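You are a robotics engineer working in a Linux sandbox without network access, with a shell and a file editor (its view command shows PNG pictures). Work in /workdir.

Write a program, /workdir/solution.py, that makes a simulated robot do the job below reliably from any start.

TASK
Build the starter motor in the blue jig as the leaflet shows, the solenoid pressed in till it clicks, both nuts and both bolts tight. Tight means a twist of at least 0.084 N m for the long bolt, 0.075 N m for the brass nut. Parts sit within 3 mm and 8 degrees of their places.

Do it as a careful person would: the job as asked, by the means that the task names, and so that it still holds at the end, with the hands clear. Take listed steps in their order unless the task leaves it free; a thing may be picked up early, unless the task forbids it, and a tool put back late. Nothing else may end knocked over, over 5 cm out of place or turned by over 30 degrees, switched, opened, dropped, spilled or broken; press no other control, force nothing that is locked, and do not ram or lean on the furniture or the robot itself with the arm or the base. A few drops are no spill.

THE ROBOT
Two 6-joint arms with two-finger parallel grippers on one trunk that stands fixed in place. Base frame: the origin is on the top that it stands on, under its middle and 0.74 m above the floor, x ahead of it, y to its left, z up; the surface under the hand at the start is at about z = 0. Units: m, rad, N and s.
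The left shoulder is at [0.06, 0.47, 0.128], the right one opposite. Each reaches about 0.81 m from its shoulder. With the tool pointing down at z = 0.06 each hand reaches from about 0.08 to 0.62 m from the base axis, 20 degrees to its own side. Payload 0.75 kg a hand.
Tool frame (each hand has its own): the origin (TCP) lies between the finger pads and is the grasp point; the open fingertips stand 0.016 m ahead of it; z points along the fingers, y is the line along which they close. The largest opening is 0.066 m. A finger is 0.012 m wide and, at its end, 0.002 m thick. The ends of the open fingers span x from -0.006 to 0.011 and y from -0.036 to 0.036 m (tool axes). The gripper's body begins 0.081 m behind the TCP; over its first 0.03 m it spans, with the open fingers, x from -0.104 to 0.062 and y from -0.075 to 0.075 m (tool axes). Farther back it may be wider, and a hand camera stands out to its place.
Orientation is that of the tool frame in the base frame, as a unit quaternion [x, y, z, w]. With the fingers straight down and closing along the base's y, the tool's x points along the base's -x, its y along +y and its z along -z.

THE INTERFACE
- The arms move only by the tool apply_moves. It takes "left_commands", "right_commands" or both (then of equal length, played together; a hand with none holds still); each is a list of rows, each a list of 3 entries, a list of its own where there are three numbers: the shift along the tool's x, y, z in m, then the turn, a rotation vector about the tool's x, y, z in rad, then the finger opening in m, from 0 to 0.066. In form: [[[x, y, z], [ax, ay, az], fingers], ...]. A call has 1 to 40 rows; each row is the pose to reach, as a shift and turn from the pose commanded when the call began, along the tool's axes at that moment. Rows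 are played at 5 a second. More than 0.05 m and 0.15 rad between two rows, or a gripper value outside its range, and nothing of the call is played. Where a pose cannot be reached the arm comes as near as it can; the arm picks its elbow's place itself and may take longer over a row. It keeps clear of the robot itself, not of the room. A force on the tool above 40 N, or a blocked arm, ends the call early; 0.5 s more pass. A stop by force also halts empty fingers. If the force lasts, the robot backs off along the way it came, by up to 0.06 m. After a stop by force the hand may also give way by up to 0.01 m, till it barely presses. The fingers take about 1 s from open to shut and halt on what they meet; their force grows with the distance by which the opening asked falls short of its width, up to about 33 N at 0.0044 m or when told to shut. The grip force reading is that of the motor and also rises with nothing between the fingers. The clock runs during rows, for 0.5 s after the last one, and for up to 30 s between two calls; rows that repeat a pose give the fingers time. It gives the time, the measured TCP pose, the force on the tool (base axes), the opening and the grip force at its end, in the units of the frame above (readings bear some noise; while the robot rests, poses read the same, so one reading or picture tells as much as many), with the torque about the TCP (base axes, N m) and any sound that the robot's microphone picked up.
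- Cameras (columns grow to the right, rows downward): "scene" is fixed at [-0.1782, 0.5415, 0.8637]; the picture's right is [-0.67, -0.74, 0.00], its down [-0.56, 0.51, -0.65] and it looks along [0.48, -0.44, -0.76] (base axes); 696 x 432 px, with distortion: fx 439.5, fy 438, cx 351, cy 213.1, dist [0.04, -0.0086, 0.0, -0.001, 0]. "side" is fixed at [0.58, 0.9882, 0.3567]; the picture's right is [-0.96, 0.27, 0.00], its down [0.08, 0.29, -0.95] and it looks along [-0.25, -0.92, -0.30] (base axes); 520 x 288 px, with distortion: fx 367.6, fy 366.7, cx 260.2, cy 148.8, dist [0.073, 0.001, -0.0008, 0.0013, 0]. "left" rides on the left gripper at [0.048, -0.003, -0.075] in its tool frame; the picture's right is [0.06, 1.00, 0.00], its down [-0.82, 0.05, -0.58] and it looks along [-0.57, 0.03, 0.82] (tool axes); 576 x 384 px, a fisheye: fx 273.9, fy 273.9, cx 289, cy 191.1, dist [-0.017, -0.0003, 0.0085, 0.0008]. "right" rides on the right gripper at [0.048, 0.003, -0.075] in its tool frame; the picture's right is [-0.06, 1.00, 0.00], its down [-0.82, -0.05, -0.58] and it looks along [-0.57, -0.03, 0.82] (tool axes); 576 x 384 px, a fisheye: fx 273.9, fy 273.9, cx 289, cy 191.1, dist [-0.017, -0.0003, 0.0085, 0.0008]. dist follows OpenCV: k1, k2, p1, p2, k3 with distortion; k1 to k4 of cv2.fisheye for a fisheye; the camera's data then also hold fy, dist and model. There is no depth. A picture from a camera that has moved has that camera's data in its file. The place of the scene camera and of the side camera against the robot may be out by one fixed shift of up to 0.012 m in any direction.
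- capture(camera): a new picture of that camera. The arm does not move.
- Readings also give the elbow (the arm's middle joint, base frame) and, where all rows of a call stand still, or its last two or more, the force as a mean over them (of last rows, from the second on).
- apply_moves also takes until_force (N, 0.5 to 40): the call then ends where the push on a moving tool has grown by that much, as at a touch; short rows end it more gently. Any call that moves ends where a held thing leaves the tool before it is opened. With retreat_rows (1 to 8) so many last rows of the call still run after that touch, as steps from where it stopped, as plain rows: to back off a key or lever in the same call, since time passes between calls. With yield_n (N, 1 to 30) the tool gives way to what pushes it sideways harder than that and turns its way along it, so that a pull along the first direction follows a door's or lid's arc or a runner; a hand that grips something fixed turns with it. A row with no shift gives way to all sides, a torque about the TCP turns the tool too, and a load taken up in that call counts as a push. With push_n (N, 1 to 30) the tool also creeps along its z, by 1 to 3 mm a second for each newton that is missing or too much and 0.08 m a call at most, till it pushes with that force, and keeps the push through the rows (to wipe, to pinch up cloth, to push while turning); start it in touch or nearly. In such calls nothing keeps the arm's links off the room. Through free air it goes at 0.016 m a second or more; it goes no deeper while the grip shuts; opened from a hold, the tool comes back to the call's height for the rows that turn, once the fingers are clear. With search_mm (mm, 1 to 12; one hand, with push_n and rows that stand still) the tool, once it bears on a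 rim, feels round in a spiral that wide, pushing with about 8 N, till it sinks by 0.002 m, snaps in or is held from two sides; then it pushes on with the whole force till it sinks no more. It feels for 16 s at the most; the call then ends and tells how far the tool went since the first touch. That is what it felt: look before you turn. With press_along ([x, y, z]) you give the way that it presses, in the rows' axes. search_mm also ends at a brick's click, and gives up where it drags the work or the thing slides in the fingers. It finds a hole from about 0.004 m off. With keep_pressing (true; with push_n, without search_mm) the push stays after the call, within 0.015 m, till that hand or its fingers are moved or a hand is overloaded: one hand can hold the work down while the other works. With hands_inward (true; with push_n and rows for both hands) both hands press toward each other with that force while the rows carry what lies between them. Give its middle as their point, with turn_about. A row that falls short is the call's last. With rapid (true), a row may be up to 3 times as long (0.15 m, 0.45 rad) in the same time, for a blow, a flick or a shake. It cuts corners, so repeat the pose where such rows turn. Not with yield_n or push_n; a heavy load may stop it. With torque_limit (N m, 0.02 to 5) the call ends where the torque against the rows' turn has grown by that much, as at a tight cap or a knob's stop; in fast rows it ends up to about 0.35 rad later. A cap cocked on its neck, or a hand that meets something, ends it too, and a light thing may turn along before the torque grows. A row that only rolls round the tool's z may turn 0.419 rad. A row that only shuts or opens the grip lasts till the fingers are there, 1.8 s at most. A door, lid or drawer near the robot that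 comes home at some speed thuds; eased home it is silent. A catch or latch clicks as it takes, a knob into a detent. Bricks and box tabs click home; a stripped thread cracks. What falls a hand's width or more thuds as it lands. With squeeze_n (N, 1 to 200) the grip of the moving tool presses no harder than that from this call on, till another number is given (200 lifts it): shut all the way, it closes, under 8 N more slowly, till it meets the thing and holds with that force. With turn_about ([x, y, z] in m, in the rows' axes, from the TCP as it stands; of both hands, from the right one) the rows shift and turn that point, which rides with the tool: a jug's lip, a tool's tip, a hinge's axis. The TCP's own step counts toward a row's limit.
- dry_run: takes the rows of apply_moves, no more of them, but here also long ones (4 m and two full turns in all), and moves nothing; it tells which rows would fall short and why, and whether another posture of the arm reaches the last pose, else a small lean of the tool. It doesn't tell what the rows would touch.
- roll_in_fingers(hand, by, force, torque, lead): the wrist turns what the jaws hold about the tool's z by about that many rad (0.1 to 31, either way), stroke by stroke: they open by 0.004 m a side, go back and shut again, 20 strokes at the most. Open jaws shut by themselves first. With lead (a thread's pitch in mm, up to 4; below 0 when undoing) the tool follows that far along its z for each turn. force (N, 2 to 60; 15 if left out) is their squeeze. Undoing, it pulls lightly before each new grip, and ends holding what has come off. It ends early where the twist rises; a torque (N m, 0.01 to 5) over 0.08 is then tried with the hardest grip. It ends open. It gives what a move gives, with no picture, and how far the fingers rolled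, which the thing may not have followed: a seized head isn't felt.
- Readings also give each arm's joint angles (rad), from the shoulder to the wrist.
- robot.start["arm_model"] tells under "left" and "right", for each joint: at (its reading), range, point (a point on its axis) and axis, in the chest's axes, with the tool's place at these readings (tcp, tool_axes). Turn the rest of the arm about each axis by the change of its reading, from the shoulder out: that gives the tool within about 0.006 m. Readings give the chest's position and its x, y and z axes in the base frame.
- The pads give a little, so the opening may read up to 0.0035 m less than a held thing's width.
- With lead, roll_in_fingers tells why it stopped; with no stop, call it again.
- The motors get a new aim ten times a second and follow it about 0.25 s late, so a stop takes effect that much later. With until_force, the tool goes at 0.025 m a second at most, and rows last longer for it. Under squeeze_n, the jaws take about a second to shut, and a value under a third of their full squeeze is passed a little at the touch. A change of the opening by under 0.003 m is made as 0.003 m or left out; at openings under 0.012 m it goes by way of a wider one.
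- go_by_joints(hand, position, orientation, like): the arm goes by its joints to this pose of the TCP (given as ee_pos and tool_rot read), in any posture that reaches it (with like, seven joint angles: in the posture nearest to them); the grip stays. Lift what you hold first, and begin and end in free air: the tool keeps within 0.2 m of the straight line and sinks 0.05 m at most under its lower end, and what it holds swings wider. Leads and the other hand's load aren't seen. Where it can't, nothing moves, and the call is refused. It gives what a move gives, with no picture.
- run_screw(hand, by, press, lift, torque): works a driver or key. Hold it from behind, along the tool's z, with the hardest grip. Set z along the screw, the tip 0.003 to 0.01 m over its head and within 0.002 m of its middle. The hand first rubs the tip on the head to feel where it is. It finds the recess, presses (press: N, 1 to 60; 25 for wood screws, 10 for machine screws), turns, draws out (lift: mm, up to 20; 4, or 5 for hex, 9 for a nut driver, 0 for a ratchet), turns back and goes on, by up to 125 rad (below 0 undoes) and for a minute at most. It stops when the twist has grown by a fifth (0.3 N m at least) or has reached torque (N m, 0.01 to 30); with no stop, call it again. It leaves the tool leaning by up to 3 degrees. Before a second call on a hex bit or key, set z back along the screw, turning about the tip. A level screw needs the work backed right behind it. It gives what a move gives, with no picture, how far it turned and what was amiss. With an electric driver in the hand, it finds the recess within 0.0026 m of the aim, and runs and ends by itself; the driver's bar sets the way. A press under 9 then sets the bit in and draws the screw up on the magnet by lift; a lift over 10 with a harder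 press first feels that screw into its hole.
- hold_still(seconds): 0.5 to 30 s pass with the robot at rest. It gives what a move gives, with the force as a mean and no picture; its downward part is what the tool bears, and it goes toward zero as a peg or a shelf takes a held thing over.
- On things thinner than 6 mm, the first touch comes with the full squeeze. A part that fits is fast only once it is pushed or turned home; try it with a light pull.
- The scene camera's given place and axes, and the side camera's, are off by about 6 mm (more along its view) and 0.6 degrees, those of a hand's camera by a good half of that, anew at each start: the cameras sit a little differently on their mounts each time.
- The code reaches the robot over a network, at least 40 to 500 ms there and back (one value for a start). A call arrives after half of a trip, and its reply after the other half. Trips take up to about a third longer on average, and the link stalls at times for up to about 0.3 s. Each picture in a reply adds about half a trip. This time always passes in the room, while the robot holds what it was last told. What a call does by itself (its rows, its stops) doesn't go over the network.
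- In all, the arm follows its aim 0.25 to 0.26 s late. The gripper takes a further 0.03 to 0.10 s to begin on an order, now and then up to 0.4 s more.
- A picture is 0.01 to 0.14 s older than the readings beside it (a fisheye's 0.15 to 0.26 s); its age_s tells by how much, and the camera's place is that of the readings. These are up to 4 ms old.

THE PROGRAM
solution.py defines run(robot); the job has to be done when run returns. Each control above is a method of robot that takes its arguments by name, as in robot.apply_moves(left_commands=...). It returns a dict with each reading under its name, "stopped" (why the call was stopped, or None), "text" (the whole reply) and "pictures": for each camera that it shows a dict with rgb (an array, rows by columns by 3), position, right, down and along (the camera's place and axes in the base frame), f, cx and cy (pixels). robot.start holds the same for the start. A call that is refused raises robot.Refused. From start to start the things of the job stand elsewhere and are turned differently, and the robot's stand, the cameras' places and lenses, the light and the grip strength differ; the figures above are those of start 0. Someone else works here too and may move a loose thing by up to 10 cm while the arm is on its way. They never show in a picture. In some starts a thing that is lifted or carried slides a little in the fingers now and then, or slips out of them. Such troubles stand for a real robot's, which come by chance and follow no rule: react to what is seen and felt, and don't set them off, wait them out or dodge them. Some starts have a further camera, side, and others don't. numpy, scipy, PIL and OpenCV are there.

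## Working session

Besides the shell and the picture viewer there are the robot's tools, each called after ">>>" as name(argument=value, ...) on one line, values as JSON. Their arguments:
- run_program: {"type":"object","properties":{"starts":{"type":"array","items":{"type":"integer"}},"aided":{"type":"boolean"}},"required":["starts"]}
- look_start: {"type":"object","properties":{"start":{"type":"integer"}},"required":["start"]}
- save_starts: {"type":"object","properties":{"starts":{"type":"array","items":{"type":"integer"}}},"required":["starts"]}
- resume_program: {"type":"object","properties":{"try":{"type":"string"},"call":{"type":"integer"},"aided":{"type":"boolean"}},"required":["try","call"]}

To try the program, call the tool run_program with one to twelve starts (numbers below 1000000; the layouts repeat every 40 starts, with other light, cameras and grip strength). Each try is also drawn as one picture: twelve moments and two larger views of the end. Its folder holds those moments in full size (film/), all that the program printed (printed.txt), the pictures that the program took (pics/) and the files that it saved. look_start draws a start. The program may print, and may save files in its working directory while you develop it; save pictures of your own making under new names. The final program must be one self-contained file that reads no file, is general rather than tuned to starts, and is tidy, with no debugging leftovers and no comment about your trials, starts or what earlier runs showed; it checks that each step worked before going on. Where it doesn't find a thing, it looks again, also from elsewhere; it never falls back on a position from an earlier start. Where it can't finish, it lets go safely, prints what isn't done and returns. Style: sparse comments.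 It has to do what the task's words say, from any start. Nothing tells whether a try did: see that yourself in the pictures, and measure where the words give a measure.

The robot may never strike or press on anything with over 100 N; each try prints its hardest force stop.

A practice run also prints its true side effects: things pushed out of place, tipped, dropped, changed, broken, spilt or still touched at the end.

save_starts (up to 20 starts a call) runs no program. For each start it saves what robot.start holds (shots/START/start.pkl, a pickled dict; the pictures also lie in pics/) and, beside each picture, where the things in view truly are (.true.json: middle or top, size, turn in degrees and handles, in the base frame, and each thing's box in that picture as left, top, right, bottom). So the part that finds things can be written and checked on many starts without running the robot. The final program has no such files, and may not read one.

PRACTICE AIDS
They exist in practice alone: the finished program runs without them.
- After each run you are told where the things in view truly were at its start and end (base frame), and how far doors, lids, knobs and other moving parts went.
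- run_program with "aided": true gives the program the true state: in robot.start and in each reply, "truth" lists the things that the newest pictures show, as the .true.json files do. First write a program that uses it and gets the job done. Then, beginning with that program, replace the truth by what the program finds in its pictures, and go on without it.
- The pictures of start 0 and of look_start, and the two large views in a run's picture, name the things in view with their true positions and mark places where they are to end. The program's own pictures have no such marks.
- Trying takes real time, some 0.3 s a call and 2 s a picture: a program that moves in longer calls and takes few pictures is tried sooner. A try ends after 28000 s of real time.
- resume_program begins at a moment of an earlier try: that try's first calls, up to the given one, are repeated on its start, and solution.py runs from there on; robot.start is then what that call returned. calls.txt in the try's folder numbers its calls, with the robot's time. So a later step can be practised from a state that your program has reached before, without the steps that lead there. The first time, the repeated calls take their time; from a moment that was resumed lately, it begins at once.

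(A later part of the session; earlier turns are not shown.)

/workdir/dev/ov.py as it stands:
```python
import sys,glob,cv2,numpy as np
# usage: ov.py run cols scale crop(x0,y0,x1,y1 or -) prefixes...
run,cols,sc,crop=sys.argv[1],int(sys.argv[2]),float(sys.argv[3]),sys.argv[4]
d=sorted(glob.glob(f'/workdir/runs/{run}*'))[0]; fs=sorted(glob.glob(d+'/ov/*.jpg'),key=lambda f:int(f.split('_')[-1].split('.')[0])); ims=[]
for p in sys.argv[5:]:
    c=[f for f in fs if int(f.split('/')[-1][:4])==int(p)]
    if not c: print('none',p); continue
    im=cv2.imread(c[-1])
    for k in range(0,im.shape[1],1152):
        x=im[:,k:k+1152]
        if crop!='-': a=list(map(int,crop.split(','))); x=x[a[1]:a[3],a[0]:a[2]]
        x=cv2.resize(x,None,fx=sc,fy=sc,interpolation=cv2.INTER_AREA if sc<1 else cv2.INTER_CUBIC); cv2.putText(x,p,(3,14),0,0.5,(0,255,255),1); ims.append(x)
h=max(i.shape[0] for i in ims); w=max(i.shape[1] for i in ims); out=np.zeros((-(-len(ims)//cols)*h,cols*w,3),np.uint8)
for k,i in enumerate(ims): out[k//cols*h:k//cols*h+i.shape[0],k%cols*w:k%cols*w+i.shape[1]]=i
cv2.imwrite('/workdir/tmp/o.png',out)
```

```bash
cd /workdir; sed -n 60,150p src/c_models.py; python3 dev/ov.py 057_start181 3 1.0 - 1042 1047 1050 1067 1069 1075
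```

```text
    return Shape([
        tube(CREAM, 30, 0, 25), tube(CUT, 27.4, 22, 25), tube(CUT, 24.2, 4.2, 22),
        tube(CUT, 6.5, 0, 4.2)], 1.5, 0.7)


def make_carrier():
    return Shape([
        tube(STEEL, 5.5, 0, 61), tube(STEEL, 21.9, 61, 64.7),
        *[Turned(STEEL, [(0, 64.7), (2.9, 64.7), (2.9, 75.3), (2.9 - 1.2, 75.3 + 1.3), (0, 75.3 + 1.3)], at)
          for at in PLANET_PINS]], 1.2, 0.6)


def make_planet():
    return Shape([tube(DARK, 9.7, 0, 12), Turned(COPPER, [(2.4, 0), (5, 0), (5, 12.4), (2.4, 12.4)]),
                  tube(CUT, 2.4, 0, 13)], 1, 0.5, rough=0.4)


def make_bearing():
    return Shape([tube(WHITE, 26.9, 0, 2), tube(WHITE, 10.5, 2, 10.5),
                  Turned(CUT, [(0, 0), (6.8, 0), (6.8, 7.5), (8.1, 10.5), (0, 10.5)])], 1.5, 0.5)


def make_armature():
    return Shape([
        tube(DARK, 5.4, 0, 12.5), tube(STEEL, 5.6, 12.5, 24.5),
        Turned(COPPER, [(0, 24.5), (14.8, 24.5), (19.1, 27.6), (22.1, 33.4), (0, 33.4)]), tube(DARK, 22.2, 33.4, 71.9),
        Turned(COPPER, [(0, 71.9), (20.1, 71.9), (20.6, 79), (13.9, 87.6), (13.9, 107.2), (0, 107.2)]),
        Turned(STEEL, [(0, 107.2), (3.9, 107.2), (3.9, 119), (4.1, 120), (0, 120)])], 1.5, 0.7)


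def make_barrel():
    return Shape([tube(DARK, 32.6, 0, 90, 30.1), tube(DARK, 30.1, 22.9, 68.1, 23.4)], 2, 0.8)


def make_plunger():
    return Shape([Turned(STEEL, [(0, 0), (10.9 - 1.5, 0), (10.9, 1.5), (10.9, 42.5), (10.9 - 1.5, 44), (0, 44)])], 1.2, 0.6)


def make_solenoid():
    return Shape([
        tube(STEEL, 14.4, 0, 6.3, 11.5),
        Turned(GOLD, [(0, 6.3), (26.4 - 1, 6.3), (26.4, 6.3 + 1), (26.4, 62.6), (24.8, 64.8), (0, 64.8)]),
        Turned(DARK, [(0, 64.8), (24.8, 64.8), (24.8, 74.1), (23.4, 75.8), (0, 75.8)]),
        *[tube(DARK, 7.7, 75.8, 79.4, at=at) for at in STUDS],
        *[Turned(COPPER, [(0, 79.4), (3.9, 79.4), (3.9, 96), (2.7, 97.7), (0, 97.7)], at) for at in STUDS],
        block(BRASS, 12.8, 12.8 + 1, -3, 3, 75.8, 84.7), tube(CUT, 2.3, 6.3, 11, at=(21.1, 0))], 1.5, 0.7,
        paint=prism(WHITE, [polar(r, a) for r in (24, 40) for a in (-135, -45)], 41, 61.5))


def make_brushes():
    holders = ((OLIVE, 45), (DARK, 135), (OLIVE, 225), (DARK, 315))
    pigtail = [(21.8, -0.5, 11.9), (21.6, 9.3, 14.8), (13.8, 21.6, 3.7)]
    return Shape([
        tube(OLIVE, 32.8, 0, 2.8, 15.2), tube(DARK, 29.6, -4.2, 0, 26),
        *[block(stuff, 16.8, 27.8, -5.8, 5.8, 2.8, 11.9, degrees=angle) for stuff, angle in holders],
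        *[piece for _, angle in holders[:3] for piece in wire(COPPER, 1.3, *apply(rz(angle * DEG), pigtail))],
        block(DARK, 25.3, 39.2, -5.4, 5.4, 4.8, 12.3, degrees=6.7),
        *wire(DARK, 2.6, (39, 5, 9), (44.3, 5.9, 5.8), (47.2, 8, -8.4), (54, 11.7, -12.2)),
        tube(COPPER, 8.5, -15.4, -15.4 + 1.2, 5.3, at=EYE)], 1.5, 0.6)


def make_cover():
    notch = (-30, 55.9)
    return Shape([
        tube(DARK, 35.4, 0, 22.9, 33.3), prism(CUT, [(0, 0), *[polar(60, a) for a in notch]], 0, 22.9),
        *[block(DARK, 33.3, 35.4, 0, side, 0, 22.9, degrees=a) for a, side in zip(notch, (-0.8, 0.8))],
        Turned(DARK, [(0, 22.9), (35.4, 22.9), (35.4, 23.2), (10.1, 25.6), (10.1, 37.5), (0, 37.5)]),
        *[tube(DARK, 7.4, 5.3, 24.5, 4.2, at) for at in EARS]], 1.5, 0.7)


def make_nut():
    return Shape([Turned(BRASS, [(0, 0), (8.4, 0), (8.4, 0.2), (6, 2.5), (0, 2.6)]), hexagon(BRASS, 12.5, 1, 9.1), tube(CUT, 4.1, 0, 9.1)], 0.8, 0.4, rough=0.25)


def make_bolt():
    return Shape([tube(STEEL, 2.5, 0, 125.4), tube(STEEL, 6.7, 125.4, 125.4 + 1.5), hexagon(STEEL, 10.4, 125.4 + 1.5, 134)], 1, 0.5)


def make_head():
    return Shape(make_bolt().solids[1:], 1, 0.5)


def make_palm():
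    return Shape([block(DARK, -24, 24, -78, 78, -112, -80), block(DARK, -30, 30, -32, 32, -260, -112),
                  block(DARK, 24, 64, -14, 14, -100, -66), block(DARK, -106, -30, -42, 42, -150, -104)], 12, 4)


def make_rack():
    return Shape([block(WOOD, -30, 30, -115, 115, 0, 42),
                  *[tube(CUT, r, 4, 42, at=(0, y)) for y, r in ((-78, 13), (0, 7), (78, 7))]], 4, 2)
```

View /workdir/tmp/o.png

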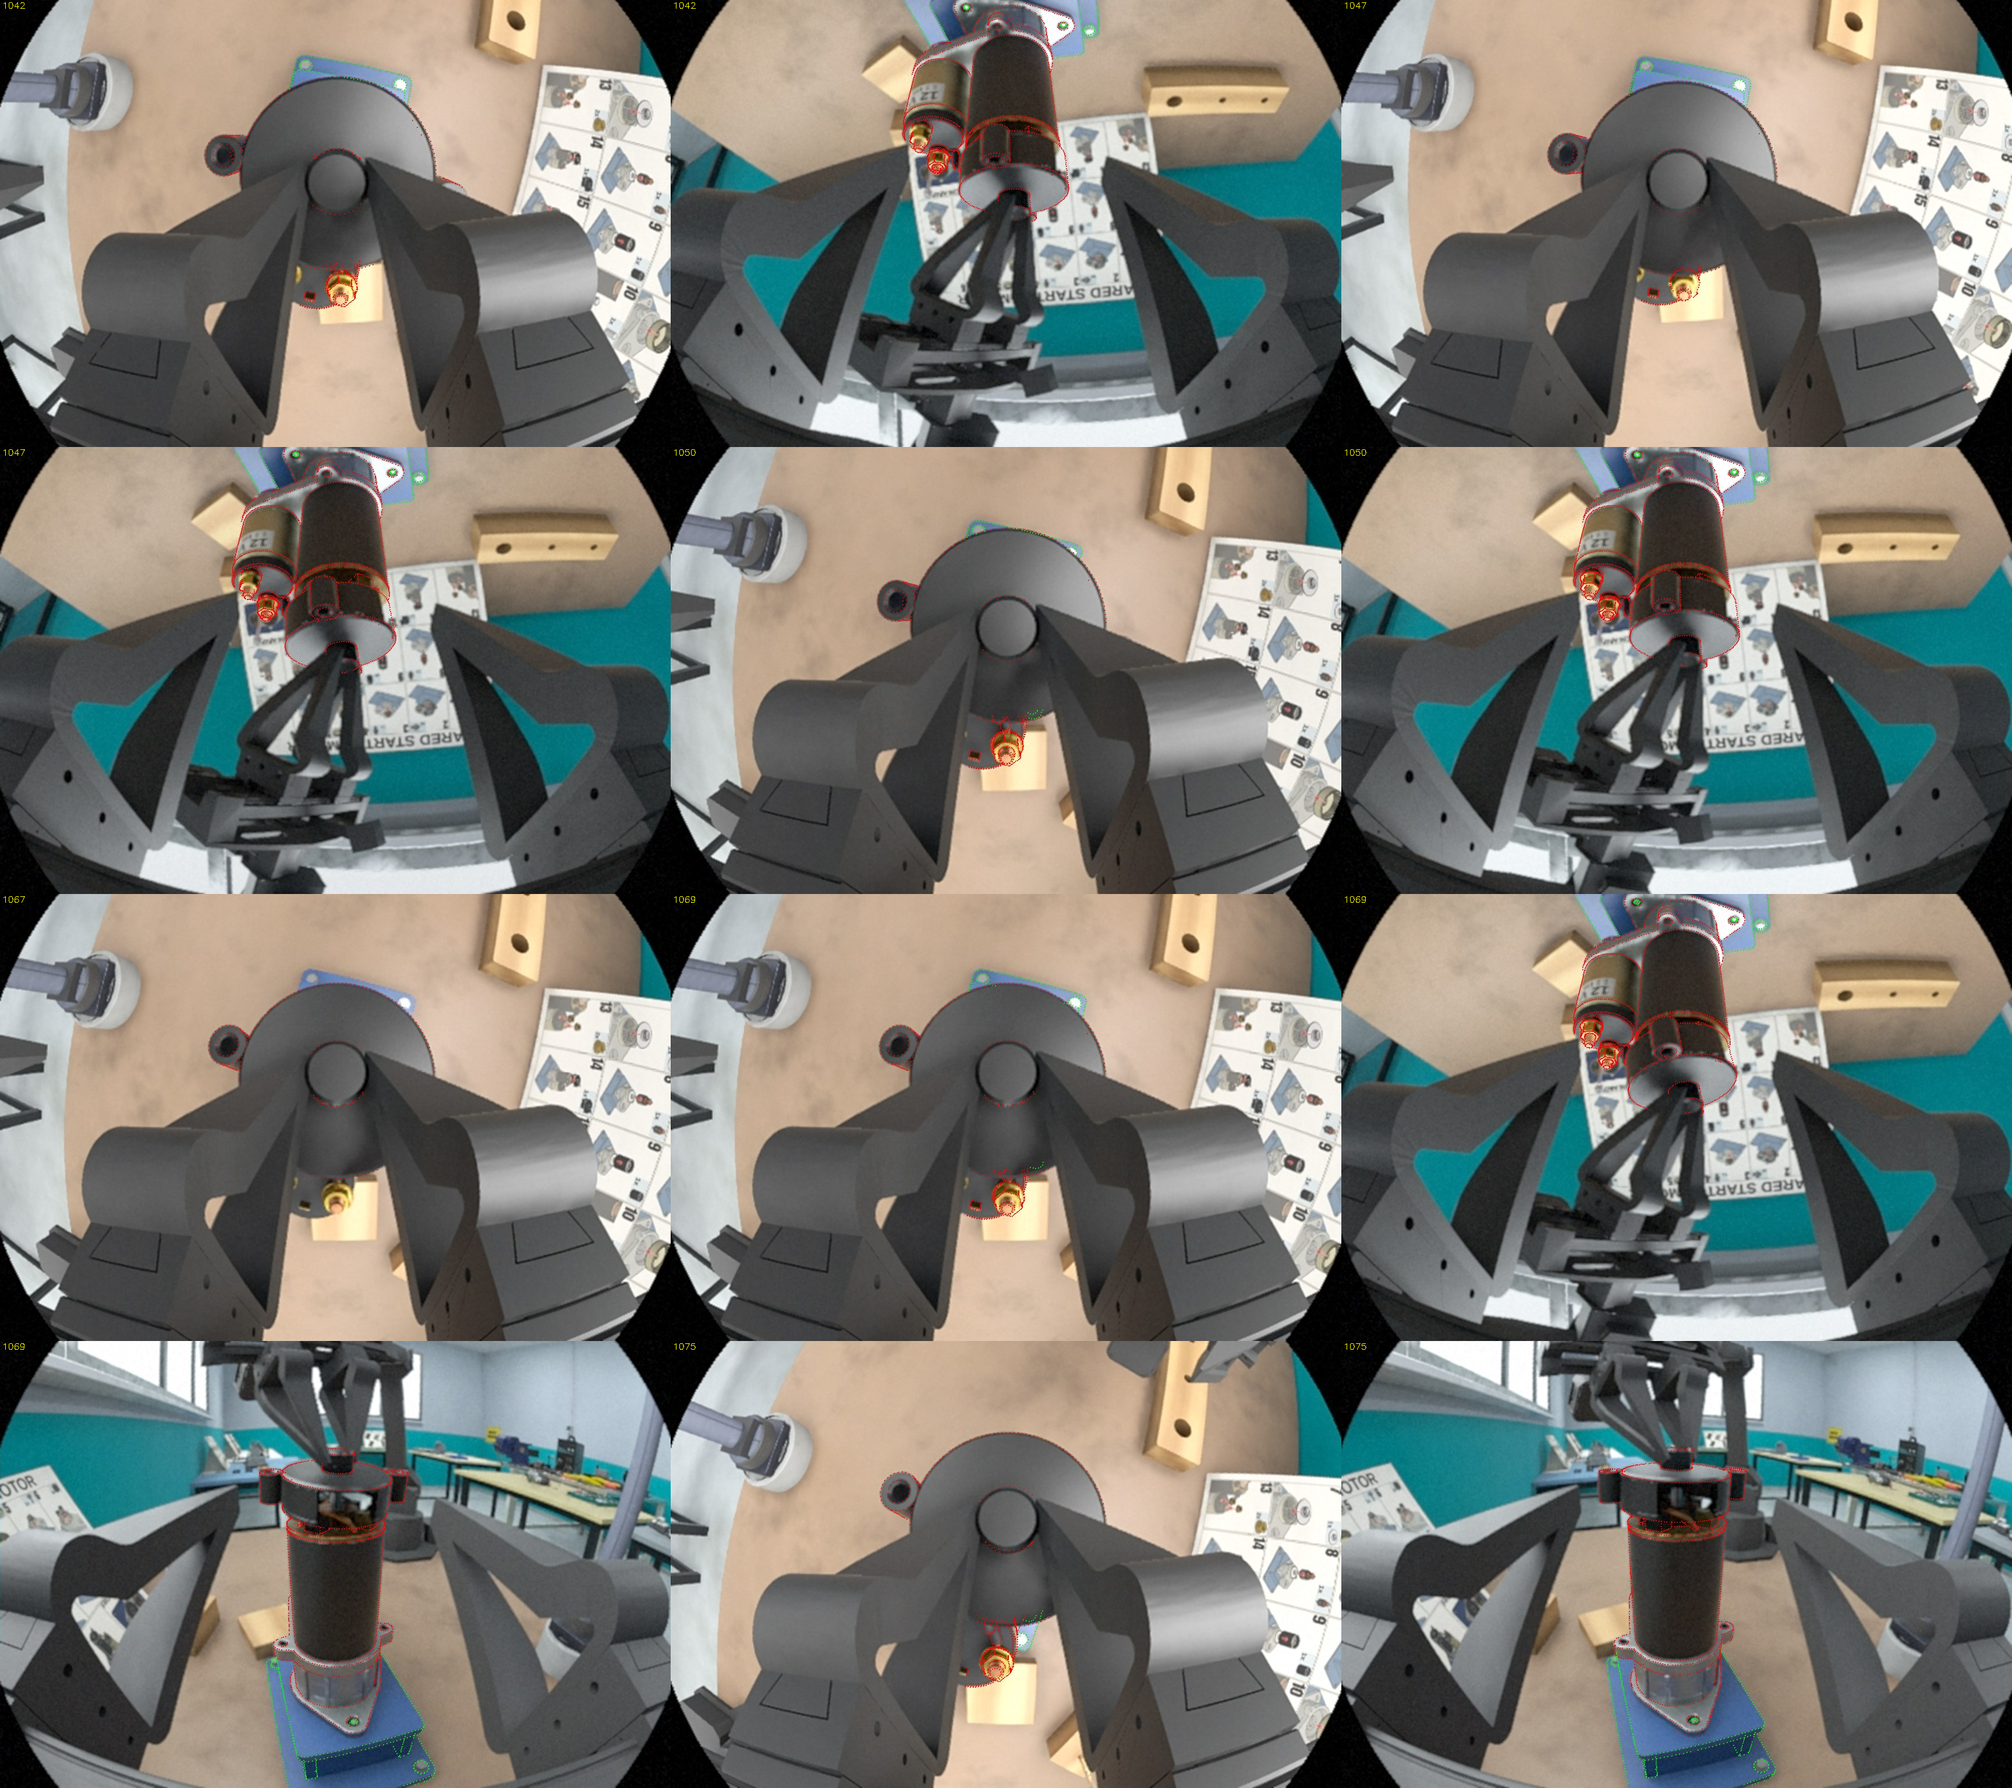

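```bash
cd /workdir; cat src/k_find.py
```

```text
# ---------------------------------------------------------------- telling parts from the bench

TONES = np.array([[0.3, 0.5, 0.2], [1, 0, -1], [-0.5, 1, -0.5]], 'f4')
# Swatches of each stuff: log brightness, red over blue and greenness, all against the bench's.
SWATCHES = {
    DARK: [(-0.5, -0.29, 0), (-0.9, -0.3, 0), (-1.6, -0.25, 0), (-0.65, 0.01, 0), (-1.3, 0.03, 0.01)],
    STEEL: [(0.5, -0.35, 0.01), (0.1, -0.35, 0.01), (-0.5, -0.3, 0.02), (-0.4, 0, -0.01)],
    BRASS: [(0.2, 0.2, 0.14), (0, 0.45, 0.24), (-0.3, 0.73, 0.32)],
    COPPER: [(0.1, 0.35, -0.01), (-0.3, 0.4, -0.02), (-0.7, 0.6, -0.03)],
    CREAM: [(0.35, -0.21, 0.06), (0.05, -0.15, 0.07)],
    BLUE: [(-0.1, -0.7, -0.04), (-0.3, -1.1, -0.03), (-0.8, -1, 0)],
    WOOD: [(0.3, 0.16, 0.06), (0.2, 0.1, 0.08), (-0.45, 0.36, 0.07)],
    GOLD: [(0.6, -0.21, 0.05), (0.3, -0.08, 0.11), (-0.1, -0.04, 0.11), (-0.5, 0.22, 0.1)],
    OLIVE: [(-0.1, 0.35, 0.16), (-0.5, 0.35, 0.15), (-0.8, 0.46, 0.17)],
    WHITE: [(0.5, -0.38, 0), (0.25, -0.42, -0.01)]}
SHADES = np.array([0.08, 0.04, 0.0125], 'f4')
CELL = 0.005


def bell(x, spread):
    return np.exp(-0.5 * ((x / np.float32(spread)) ** 2).sum(-1)) / np.float32(np.prod(spread))


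@functools.cache
def likelihoods():
    """For every step of colour, its log likelihood on the bare bench and on each stuff."""
    tones = ((np.indices((64, 64, 64)).reshape(3, -1).T - 40) * SHADES + (0, 0.32, 0.1)).astype('f4')
    bench = sum(bell(tones - (-0.15 * n, 0.02 * n, 0), np.multiply((0.07, 0.03, 0.01), 1 + 0.2 * n)) * 0.2 ** n for n in range(5))
    stuffs = [np.mean([bell(tones - swatch, (0.24, 0.07, 0.02) + np.abs(swatch) * (0.05, 0.2, 0.2)) for swatch in swatches], 0)
              for swatches in SWATCHES.values()]
    return np.log(np.array([bench, *stuffs], 'f4').T + 12)


class Patchwork:
    """A view at half size: its colours, where its rays meet the bench, and the bench's own colour there."""

    def __init__(self, room, view):
        picture, self.view = view.picture, view
        self.tones = cv2.transform(np.log(cv2.resize(picture.rgb, None, fx=0.5, fy=0.5, interpolation=cv2.INTER_AREA) + np.float32(6)), TONES)
        pixels = np.moveaxis(np.mgrid[0.5:picture.size[1]:2, 0.5:picture.size[0]:2][::-1], 0, -1)
        camera, other = Sight.product(view.camera), room.other(view.arm)
        self.eye, self.rays = camera[:3, 3], (picture.rays(pixels) @ camera[:3, :3].T).astype('f4')
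        reach = self.eye[2] / np.maximum(-self.rays[..., 2], 0.2)
        self.ground = self.eye + reach[..., None] * self.rays
        self.open = picture.shows(pixels) & (self.rays[..., 2] < -0.2)
        for *centre, radius in np.r_[room.posts * (1, 1, 1, 1.09), room.balls(other, other.q), room.balls(view.arm, view.q)[:len(UPPER_ARM) + 3]]:
            along = self.rays @ (centre - self.eye)
            depth = np.sqrt(np.maximum(along ** 2 - norm(centre - self.eye) ** 2 + radius ** 2, 0))
            self.open &= (depth == 0) | (along < 0) | (along - depth > reach)
        self.open &= ~self.under(room.named('leaflet')[0])
        inner = self.open & (np.abs(self.ground - room.named('jig')[0].middle) < (0.35, 0.55, 1)).all(-1)
        self.usual = np.median(self.tones[inner if inner.any() else self.open], 0)
        self.bench = np.broadcast_to(self.usual, self.tones.shape)
        for spread in ((0.5, 0.12, 0.04), (0.25, 0.08, 0.03), (0.15, 0.06, 0.02), (0.12, 0.05, 0.02)):
            weight = (self.open * bell(self.tones - self.bench, spread) * np.prod(spread))[..., None]
            sums = np.concatenate([weight * (self.tones - self.usual), weight], -1).astype('f4')
            sums = cv2.resize(cv2.GaussianBlur(cv2.resize(sums, None, fx=0.25, fy=0.25, interpolation=cv2.INTER_AREA), (0, 0), 3.5), None, fx=4, fy=4)
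            self.bench = self.usual + sums[..., :3] / (sums[..., 3:] + 0.003)

    def under(self, thing):
        """The pixels that a known thing covers, with a rim."""
        ray, covered = thing.middle - self.eye, np.zeros(self.open.shape, np.uint8)
        k = self.open & (self.rays @ unit(ray) > np.sqrt(max(0, 1 - (thing.shape.radius / norm(ray)) ** 2)))
        back = inv(thing.T)
        covered[k] = thing.shape.hides(apply(back, self.ground[k]), apply(back, self.eye))
        return cv2.dilate(covered, np.ones((5, 5))) > 0

    def evidence(self, things):
        """For each pixel, its weight and the weighted evidence for each stuff, beyond what the known things explain."""
        steps = np.clip((self.tones - self.bench - (0, 0.32, 0.1)) / SHADES + 40.5, 0, 63).astype(int)
        odds = likelihoods()[steps @ (4096, 64, 1)]
        known, covered = odds[..., 0].copy(), np.zeros(self.open.shape, bool)
        for thing in things:
            k = self.under(thing)
            known[k], covered[k] = np.maximum(known[k], odds[k][:, np.unique(thing.shape.skin_stuff)].max(1)), True
        odds = np.clip(odds - known[..., None], np.where(covered, 0, -3)[..., None].astype('f4'), 3)
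        odds[..., 0] = 1
        return odds * (self.open * np.where(covered, 0.4, 1).astype('f4'))[..., None]


class Template:
    """A shape at rest, as points that show from above, each with its stuff."""

    def __init__(self, name, rest, yaws, doubt):
        self.name, self.rest, self.doubt = name, rest, doubt
        self.turns = spin(2, np.arange(yaws) * 2 * np.pi / yaws)
        shape, weights = shape_of(name), 0
        for way in unit([EZ, *(np.r_[polar(0.6, a), 1] for a in range(0, 360, 60))]) @ rest[:3, :3]:
            seen = ~shape.hides(shape.skin + 1.5 * shape.cell * shape.skin_normals, shape.centre + 0.3 * way)
            weights = weights + seen * np.maximum(shape.skin_normals @ way, 0)
        k = np.searchsorted(np.cumsum(weights), (np.arange(100) + 0.5) / 100 * weights.sum())
        self.points, self.stuffs = apply(rest, shape.skin[k] - 0.001 * shape.skin_normals[k]), shape.skin_stuff[k]
        self.size = len(thinned(apply(rest, shape.skin) * (1, 1, 0), 0.004)) ** 0.5


@functools.cache
def templates(name):
    """The ways in which a thing may lie."""
    shape = shape_of(name)
    turns = {'nose': 36, 'brushes': 16, 'cover': 16, 'rack': 48, 'pad': 24, 'stand': 24}.get(name, 1)
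    found = [Template(name, shape.resting(EZ), turns, 0)] * (name != 'bolt')
    if name in PARTS:
        for up in (EX, -EZ, -EX, EY, -EY)[:1 if name == 'bolt' else 5 if PARTS[name].keyed else 2]:
            rest = shape.resting(up)
            if all(rest[2, :3] @ other.rest[2, :3] < 0.9 for other in found):
                found.append(Template(name, rest, *((turns, 0.5) if lean_of(rest) > 2.9 else (24, 0.3 if shape.rough else 0.15))))
    return found


class Volume:
    """The evidence for each stuff in every cell of the space over the bench."""

    def __init__(self, room, views):
        self.origin, size = np.array([-0.08, -0.75, 0]), (170, 300)
        self.things = [t for t in room.things if not (t.lost or t.covered or t.name == 'leaflet')]
        self.cells = np.zeros((*size, 28, 11), 'f4')
        for view in views:
            patchwork = Patchwork(room, view)
            evidence, back = patchwork.evidence(self.things), inv(Sight.product(view.camera))
            middle = np.clip((np.median(patchwork.ground[patchwork.open], 0) - self.origin)[:2] // CELL, 0, size).astype(int)
            part = tuple(slice(max(m - 65, 0), min(m + 65, n)) for m, n in zip(middle, size))
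            ground = apply(back, np.moveaxis(np.mgrid[(*part, slice(1))], 0, -1)[:, :, 0] * CELL + self.origin)
            for level in range(self.cells.shape[2]):
                points = (ground + level * CELL * back[:3, 2]).astype('f4')
                pixels = (view.picture.pixels(points) / 2 - 0.25).astype('f4')
                weight = np.minimum(0.09 / (points * points).sum(-1, keepdims=True), 1) ** 1.5
                self.cells[(*part, level)] += weight * cv2.remap(evidence, pixels, None, cv2.INTER_LINEAR)
        for row in self.cells:
            row /= row[..., :1] + 0.3
        best = self.cells[..., 1:].max(-1)
        patches, _ = ndimage.label(ndimage.binary_opening(best[..., 0] < -1.5, iterations=2))
        bare = np.isin(patches, np.flatnonzero(np.bincount(patches.ravel()) > 400)[1:])
        if not bare.any():
            raise Trouble("the bench isn't in view")
        bench = cv2.fillConvexPoly(np.zeros(size, np.uint8), cv2.convexHull(np.argwhere(bare)[:, ::-1]), 1)
        sites = np.argwhere(ndimage.binary_erosion(bench, iterations=2) & ndimage.binary_dilation(best.max(-1) > 0.3))
        self.sites = np.c_[sites * CELL + self.origin[:2], np.zeros(len(sites))]
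        self.sites = self.sites[(np.linalg.norm(self.sites[:, None] - room.posts[:, :3], axis=-1) > room.posts[:, 3]).all(1)]
        for thing in self.things:
            for _ in range(15 * (thing.name in ('jig', 'rack', 'pad'))):
                solid = thing.shape.distance(apply(inv(thing.T), self.sites + 0.002 * EZ), 0.001) < 0
                self.sites[solid, 2] += 0.004

    def mean(self, template, T):
        """The mean evidence for the template's thing at this pose."""
        cells = (apply(T @ inv(template.rest), template.points) - self.origin) / CELL
        return ndimage.map_coordinates(self.cells, [*cells.T, template.stuffs], order=1, mode='nearest').mean()

    def search(self, template):
        """The mean evidence for the template at each site, and the best turn there."""
        strides, flat = np.array(self.cells.strides[:3]) // self.cells.itemsize, self.cells.ravel()
        starts = np.round((self.sites - self.origin) / CELL).astype(int) @ strides
        offsets = np.round(apply(template.turns, template.points) / CELL).astype(int) @ strides + template.stuffs
        scores = np.array([sum(flat.take(starts + offset, mode='clip') for offset in row) / len(row) for row in offsets])
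        return scores.max(0), scores.argmax(0)


def best_views(views, thing, count):
    """The views that show most of a thing."""
    def worth(view):
        points = apply(inv(Sight.product(view.camera)) @ thing.T, thing.shape.skin[:60])
        return view.picture.shows(view.picture.pixels(points)).mean() ** 2 / norm(points.mean(0)) ** 2

    return [view for view in sorted(views, key=worth, reverse=True)[:count] if worth(view) > 0.5]


def settle(room, views, thing, place=0.004, twirl=0.15, lean=0.03):
    """Fits a thing that is roughly placed to the edges in the views; gives its sights."""
    guess = Guess(thing.T, (place, place, 0.0015 + 0.02 * lean), (lean, lean, twirl), thing.shape.middle)
    sights = sights_of(room, best_views(views, thing, 4), [thing], {thing: [guess]})
    nudges = [Guess(s.view.tool.T, 0.001, 0.002) for s in sights]
    for s, nudge in zip(sights, nudges):
        s.camera, s.rough = [nudge, s.view.arm.mount], 0.0
    for _ in range(1 if lean < 0.1 else 3):
        hunt(sights, guess, 1600)
    fit(sights, [guess, *nudges], (2, 1.5, 1, 0.7))
    thing.T = guess.T
    return sights


def credit(sights):
    """The agreement, less where other things hide most of what should be seen."""
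    whole = sum(len(outline(s.picture, s.shape, s.relative())) for s in sights)
    return agreement(sights) * min(1, 2.5 * sum(len(s.k) for s in sights) / (whole + 1))


def touches(room, thing, gap):
    skin = apply(thing.T, thing.shape.skin[:300])
    return any(t.shape.distance(apply(inv(t.T), skin), gap).min() < gap for t in room.things
               if t is not thing and not t.lost and norm(t.middle - thing.middle) < t.shape.radius + thing.shape.radius + gap)


def stand_up(room, thing):
    """Puts a thing that stands free and nearly upright on the bench exactly so."""
    if lean_of(thing.T) < 0.2 and thing.T[2, 3] < 0.0025 and not touches(room, thing, 0.002):
        level = pose(axes=upright(thing.T)[:3, :3])
        thing.T = shift(*(thing.middle - apply(level, thing.shape.middle))[:2]) @ level


def clashes(thing, other):
    """Whether two things would have to reach into each other."""
    if norm(thing.middle - other.middle) > thing.shape.radius + other.shape.radius:
        return False
    small, large = sorted((thing, other), key=lambda t: t.shape.radius)
    points = apply(small.T, small.shape.skin[:300])
    away = large.shape.distance(apply(inv(large.T), points), 0.02)
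    if large.name not in PARTS:
        return (away < (0.015 if large.name == 'leaflet' else -0.003)).mean() > 0.25
    rim = ConvexHull(apply(large.T, large.shape.skin)[:, :2]).equations
    return (away < 0.002).mean() > 0.2 or ((points[:, :2] @ rim[:, :2].T + rim[:, 2]).max(1) < 0).mean() > 0.5


def identify(room, views, missing, shunned):
    """Finds as many of the missing things as the views show, the surest first; gives those found."""
    volume, found = Volume(room, views), []
    kinds = [template for name in sorted({t.name for t in missing}) for template in templates(name)]
    means, turns = (np.array(table) for table in zip(*map(volume.search, kinds)))
    worth = np.array([kind.size * (1 - kind.doubt) for kind in kinds])
    hopes, checked = (means + 0.3) * (means > 0) * worth[:, None], []
    for spot in shunned:
        hopes[:, np.linalg.norm((volume.sites - spot)[:, :2], axis=1) < 0.02] = 0
    for _ in range(400):
        wanted = {t.name: t for t in missing if t not in found}
        hopes[[kind.name not in wanted for kind in kinds]] = 0
        checked = [c for c in checked if c[1].name in wanted and not any(clashes(c[1], t) for t in found[-1:])]
        score, best = max(checked, key=lambda c: c[0], default=(0, None))
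        if score > hopes.max(initial=0):
            thing = wanted[best.name]
            thing.T, thing.lost, thing.examined = best.T, False, False
            found.append(thing)
            log('found', thing.name, score, best.note, thing.middle / MM, lean_of(thing.T) / DEG)
            checked = [c for c in checked if c[1] is not best]
            hopes[:, cKDTree(apply(thing.T, thing.shape.skin)[:, :2]).query(volume.sites[:, :2])[0] < 0.004 * (thing.name in PARTS)] = 0
            continue
        if not hopes.any():
            break
        k, site = np.unravel_index(hopes.argmax(), hopes.shape)
        kind, place = kinds[k], volume.sites[site]
        thing = Thing(kind.name, pose(place) @ kind.turns[turns[k, site]] @ kind.rest)
        hopes[k, np.linalg.norm(volume.sites - place, axis=1) < 0.5 * thing.shape.radius + 0.008] = 0
        if not any(clashes(thing, t) for t in room.things if not t.lost):
            edges, mean = credit(settle(room, views, thing)), volume.mean(kind, thing.T)
            if kind.name in PARTS and edges < 0.5 < mean and touches(room, thing, 0.006):
                leaning = Thing(kind.name, thing.T)
                if (better := credit(settle(room, views, leaning, 0.005, 0.2, 0.2))) > edges + 0.08:
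                    thing, edges, mean = leaning, better, volume.mean(kind, leaning.T)
            thing.note = np.array([edges * 10, mean])
            Dev.tried.append((thing.name, thing.T, edges, mean, kind.size))
            if edges > 0.36 and mean > 0.1:
                checked.append((mean * worth[k] * min(1, (edges - 0.25) / 0.45), thing))
    return found


def adjust(room, views):
    """Fits the loose things and the views' hands together."""
    things = [t for t in room.things if not (t.lost or t.seated) and t.name not in ('jig', 'leaflet')]
    guesses = {t: [Guess(t.T, (0.004, 0.004, 0.0005), (0.02, 0.02, 0.05), t.shape.middle)] for t in things}
    built = [t for t in room.things if t.name == 'jig' or t.seated and not t.covered]
    sights = sights_of(room, views, [*built, *things], guesses)
    fit(sights, [*(chain[0] for chain in guesses.values()), *(view.tool for view in views)], (2.5, 2, 1.5, 1, 0.7))
    for thing in things:
        thing.T = guesses[thing][0].T
        stand_up(room, thing)


def find_bolts(room, views, missing):
    """Looks for the missing bolts in the holes of their stand."""
    for stand, x in itertools.product(room.named('stand'), (-0.022, 0.022)):
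        bolt, lost = Thing('bolt', stand.T @ shift(x, 0, 0.004)), [t for t in missing if t.name == 'bolt' and t.lost]
        taken = any(norm(t.middle - bolt.middle) < 0.02 for t in room.named('bolt') if not t.lost)
        if lost and not stand.lost and not taken and (edges := agreement(settle(room, views, bolt, 0.002, 0.4))) > 0.36:
            lost[0].T, lost[0].lost = bolt.T, False
            log('bolt', edges, tw(inv(stand.T) @ bolt.T))


TURNED = ('carrier', 'solenoid', 'cover')
TIERS = (['rack', 'pad', 'stand', 'nose'],
         ['barrel', 'solenoid', 'cover', 'brushes', 'ring', 'bearing', 'armature', 'pinion', 'carrier'],
         ['plunger', 'planet', 'nut', 'bolt'])


def recognise(room, views, shunned=()):
    """Looks for all that is lost in these views, the large things first."""
    for tier in TIERS:
        find_bolts(room, views, [t for t in room.things if t.name in tier])
        missing = [t for t in room.things if t.lost and t.name in tier]
        if missing and identify(room, views, missing, shunned):
            adjust(room, views)


def find_turn(room, views, thing):
    """Tries a thing that looks much the same all round at every turn about its own axis."""
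    start, trials = thing.T, []
    for angle in np.arange(8 if thing.name == 'carrier' else 24) * 15 * DEG:
        thing.T = start @ rz(angle)
        trials.append((support(settle(room, views, thing, 0.001, 0.12, 0.02 if lean_of(start) < 0.5 else 0.09)), thing.T))
    thing.T = max(trials, key=lambda trial: trial[0])[1]
    log('turn', thing.name, (np.array([t[0] for t in trials]) * 1000).astype(int))
```

```bash
cd /workdir; grep -h "turn cover\|examine cover" runs/05[3-7]*/log.txt 2>/dev/null | cut -c1-200; ls runs/057_start181 | head -30; cat dev/off.py; cat dev/lg.sh
```

```text
[146 239s] turn cover [103 103  57  45  49  46  54  55  52  50  58 114 114 114  50  48  46  45  45  49  42  37  43 103]
[91 152s] turn cover [85 85 53 39 42 40 45 44 44 37 48 89 88 87 50 43 45 42 40 46 50 40 47 85]
[1068 1751s] turn cover [132 132  57  51  60  63  57  55  55  53  57 119 119 119  57  51  45  52  53  55  53  55  68 132]
[1068 1751s] examine cover 2 [-0.2 -0.5  0.3 -0.3 -1.3 -0.5] 0.63 1.32
[91 157s] turn cover [130 131  76  65  72  70  71  73  64  64  75 126 129 129  73  63  66  67  70  66  58  65  81 131]
[1061 1669s] turn cover [154 154  65  66  72  67  68  61  56  56  69 149 149 149  69  67  72  73  76  76  65  66  76 154]
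[1061 1669s] examine cover 2 [-0.1 -0.7  0.3 -0.2  0.1 -0.1] 0.73 0.19
[91 159s] turn cover [126 125  76  63  68  71  67  67  62  61  75 131 133 132  64  65  66  66  70  68  66  64  74 126]
[92 168s] turn cover [106 106  62  55  56  53  56  57  59  59  69 107 107 106  69  61  54  57  56  58  53  52  71 105]
[1020 1692s] turn cover [155 155  61  56  57  53  48  54  47  57  68 125 125 125  70  62  60  58  57  63  69  67  93 155]
[1020 1692s] examine cover 2 [ 0.2  0.1  0.1 -0.2 -0.3 -0.3] 0.73 0.31
[93 150s] turn cover [116 109  73  63  60  62  64  64  66  68  68 120 112 118  72  62  60  61  64  66  62  62  64 116]
[955 1443s] turn cover [155 155  79  67  67  66  73  65  57  57  54 124 124 124  62  63  56  60  69  69  71  78  78 154]
[955 1443s] examine cover 2 [-1.1  0.3  0.2 -0.1 -0.3  0.4] 0.74 0.31
[91 166s] turn cover [81 83 47 37 41 39 38 37 32 32 43 75 75 75 34 34 43 36 36 35 33 42 48 68]
[1070 1813s] turn cover [120 119  71  62  66  65  61  61  58  60  62 115 115 115  59  67  70  68  62  63  64  58  74 119]
[1070 1813s] examine cover 2 [ 2.1 -0.8  0.6 -1.1 -2.3  0.5] 0.60 2.53
[91 164s] turn cover [100 100  56  46  48  49  48  47  46  46  54  90  90  92  52  42  44  42  44  45  40  40  56 101]
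[948 1571s] turn cover [136 135  47  50  63  63  56  61  53  60  62 133 133 134  58  61  71  63  66  64  44  51  61 136]
[948 1571s] examine cover 2 [0.9 0.9 0.1 0.3 0.7 0.6] 0.65 0.75
[90 142s] turn cover [105 105  65  53  56  56  58  57  56  54  67 106 106 106  67  52  47  52  51  58  57  51  56 105]
[996 1396s] turn cover [173 173  89  79  82  80  73  73  69  72  75 153 153 153  68  69  71  71  64  68  66  78  93 174]
[996 1396s] examine cover 2 [-1.2  0.5  0.2 -0.  -0.4  0.2] 0.77 0.39
[90 152s] turn cover [77 77 42 24 35 36 35 37 37 29 31 72 72 72 37 29 32 29 33 34 35 30 41 90]
[1146 1910s] turn cover [146 146  72  62  74  80  73  67  61  61  82 140 139 138  69  66  69  67  62  66  62  61  82 146]
[1146 1910s] examine cover 2 [-0.1  1.7  0.2  0.1 -0.3  0.1] 0.70 0.33
[91 163s] turn cover [76 77 40 25 24 21 26 35 33 32 43 82 80 80 40 31 31 31 34 31 31 31 45 76]
[1304 2125s] turn cover [113 112  53  53  60  58  53  55  58  59  57 118 118 118  47  46  55  53  46  46  45  46  59 113]
[1304 2125s] examine cover 2 [  -0.6    0.7    0.4   -1.6    2.1 -179.8] 0.62 1.68
[92 139s] turn cover [88 88 55 45 51 50 49 47 45 46 52 87 87 86 56 46 44 50 49 48 44 47 56 88]
[1248 1790s] turn cover [123 123  38  34  37  39  31  44  45  37  52 116 116 116  37  37  42  39  42  36  40  41  54 123]
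[1248 1790s] examine cover 2 [2.2 1.2 0.1 0.1 0.8 0.6] 0.61 0.81
[89 128s] turn cover [90 91 50 44 47 46 51 50 47 47 56 95 96 95 52 43 47 48 48 42 40 40 56 90]
[90 165s] turn cover [93 93 62 50 54 52 48 31 32 31 41 63 63 84 39 44 54 48 46 47 50 50 57 93]
[1051 2137s] turn cover [141 141  66  70  70  66  68  75  79  81  80 155 155 155  81  80  71  75  66  65  69  72  67 141]
[1051 2137s] examine cover 2 [   0.3    0.3   -0.    -0.7    0.3 -179.6] 0.73 0.48
[90 128s] turn cover [114 114  60  48  53  52  51  51  51  51  57 107 108 107  63  54  52  52  50  53  52  53  61 114]
[934 1364s] turn cover [140 140  71  67  64  66  63  68  68  70  69 129 129 129  64  55  62  57  61  65  64  64  74 140]
[934 1364s] examine cover 2 [ 1.   0.8 -0.2 -0.   0.1  1.2] 0.68 0.14
[91 155s] turn cover [112 113  59  50  50  53  55  59  52  54  67 111 111 111  62  49  54  53  56  60  57  55  69 112]
[1204 1851s] turn cover [151 151  76  74  69  63  66  68  62  53  55 145 144 145  79  72  77  79  79  79  75  78  91 151]
[1204 1851s] examine cover 2 [-0.4  0.4  0.1 -0.1 -0.2 -1. ] 0.71 0.18
[91 144s] turn cover [110 105  55  40  41  39  44  47  45  49  61 105 104 104  45  43  42  43  47  44  50  53  63 110]
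[91 140s] turn cover [127 126  72  57  59  59  61  57  59  56  82 128 126 128  65  54  60  59  60  61  64  62  73 127]
[91 168s] turn cover [66 67 39 31 32 33 35 32 33 31 39 75 74 74 39 31 31 26 28 22 24 25 27 67]
[90 140s] turn cover [ 97  97  57  49  47  52  54  55  51  52  55 101 101 101  50  50  50  55  53  54  50  50  52  97]
[91 148s] turn cover [52 69 31 32 36 32 41 42 42 41 39 74 74 74 44 33 39 37 36 30 26 26 29 52]
[1088 1647s] turn cover [135 135  72  55  46  50  57  72  63  64  76 142 142 142  67  64  62  75  73  67  62  61  82 135]
[1088 1647s] examine cover 2 [  0.8   1.1  -0.1  -0.1   0.  179.9] 0.67 0.06
[91 163s] turn cover [47 40 18 17 18 16 16 16 14 15 13 38 37 38 17 15 19 19 14 19 17 18 18 47]
[1099 1817s] turn cover [110 110  50  46  39  44  47  38  35  43  47 125 125 125  45  35  31  31  43  43  34  36  50 107]
[1099 1817s] examine cover 2 [  2.2   1.6   0.1  -1.3   0.6 177.8] 0.59 0.92
[91 140s] turn cover [109 114  68  58  55  58  53  53  49  51  66 104 104 104  55  54  51  56  54  54  53  55  68 109]
[1048 1421s] turn cover [151 151  60  62  58  66  57  56  47  48  40 135 135 135  61  56  63  67  75  72  71  69  75 151]
[1048 1421s] examine cover 2 [-0.5  0.4  0.2  0.  -0.5 -0.3] 0.70 0.48
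[91 159s] turn cover [79 78 46 35 36 39 43 44 42 35 46 85 85 85 35 34 35 35 35 35 37 39 43 78]
[1167 1878s] turn cover [129 130  64  53  55  51  49  48  47  47  67 102 102 102  53  39  45  36  50  55  52  51  68 129]
[1167 1878s] examine cover 2 [ 1.   0.3 -0.1  0.1  0.5  0.9] 0.65 0.54
[91 139s] turn cover [75 70 45 44 47 38 35 39 41 34 45 74 73 53 34 37 36 35 36 40 42 39 44 74]
[89 135s] turn cover [ 94  94  55  45  50  50  50  49  51  51  64 106 106 106  66  53  55  53  49  51  50  49  56  94]
[1008 1437s] turn cover [139 138  63  61  64  66  63  67  65  60  64 139 139 139  61  60  61  66  63  62  61  64  71 139]
[1008 1437s] examine cover 2 [ -0.3  -0.5   0.4   0.7  -0.6 179.9] 0.68 0.61
calls.txt
film
film.png
follow.pkl
log.txt
met.txt
ov
pics
printed.txt
solution.py
state_1002.pkl
state_126.pkl
state_185.pkl
state_269.pkl
state_323.pkl
state_361.pkl
state_395.pkl
state_441.pkl
state_480.pkl
state_523.pkl
state_576.pkl
state_610.pkl
state_664.pkl
state_696.pkl
state_743.pkl
state_794.pkl
state_864.pkl
state_89.pkl
state_930.pkl
import sys,os,glob
sys.path.insert(0,'/workdir/dev')
exec(open('/workdir/dev/lib.py').read())
os.chdir('/workdir/tmp')
exec(open('/workdir/dev/hook.py').read())
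log=lambda *a: print(*[f'{x:.2f}' if isinstance(x,float) else x for x in a])
def load(run,call): return restore(glob.glob(f'/workdir/runs/{run}*/state_{call}.pkl')[0],None)
#!/bin/bash
# lg.sh RUN_START from to [grep]
awk -v a=$2 -v b=$3 '{c=substr($1,2)+0; if($1~/^\[/) on=(c>=a&&c<=b); if(on) print}' /workdir/runs/$1/log.txt | grep -v 'None stops so far: [0-9]*, the hardest at [0-9]* N$' | grep -E "${4:-.}" | sed -E 's/\[ +/[/g; s/ +/ /g; s/np.float64//g' | cut -c1-${W:-190}
```

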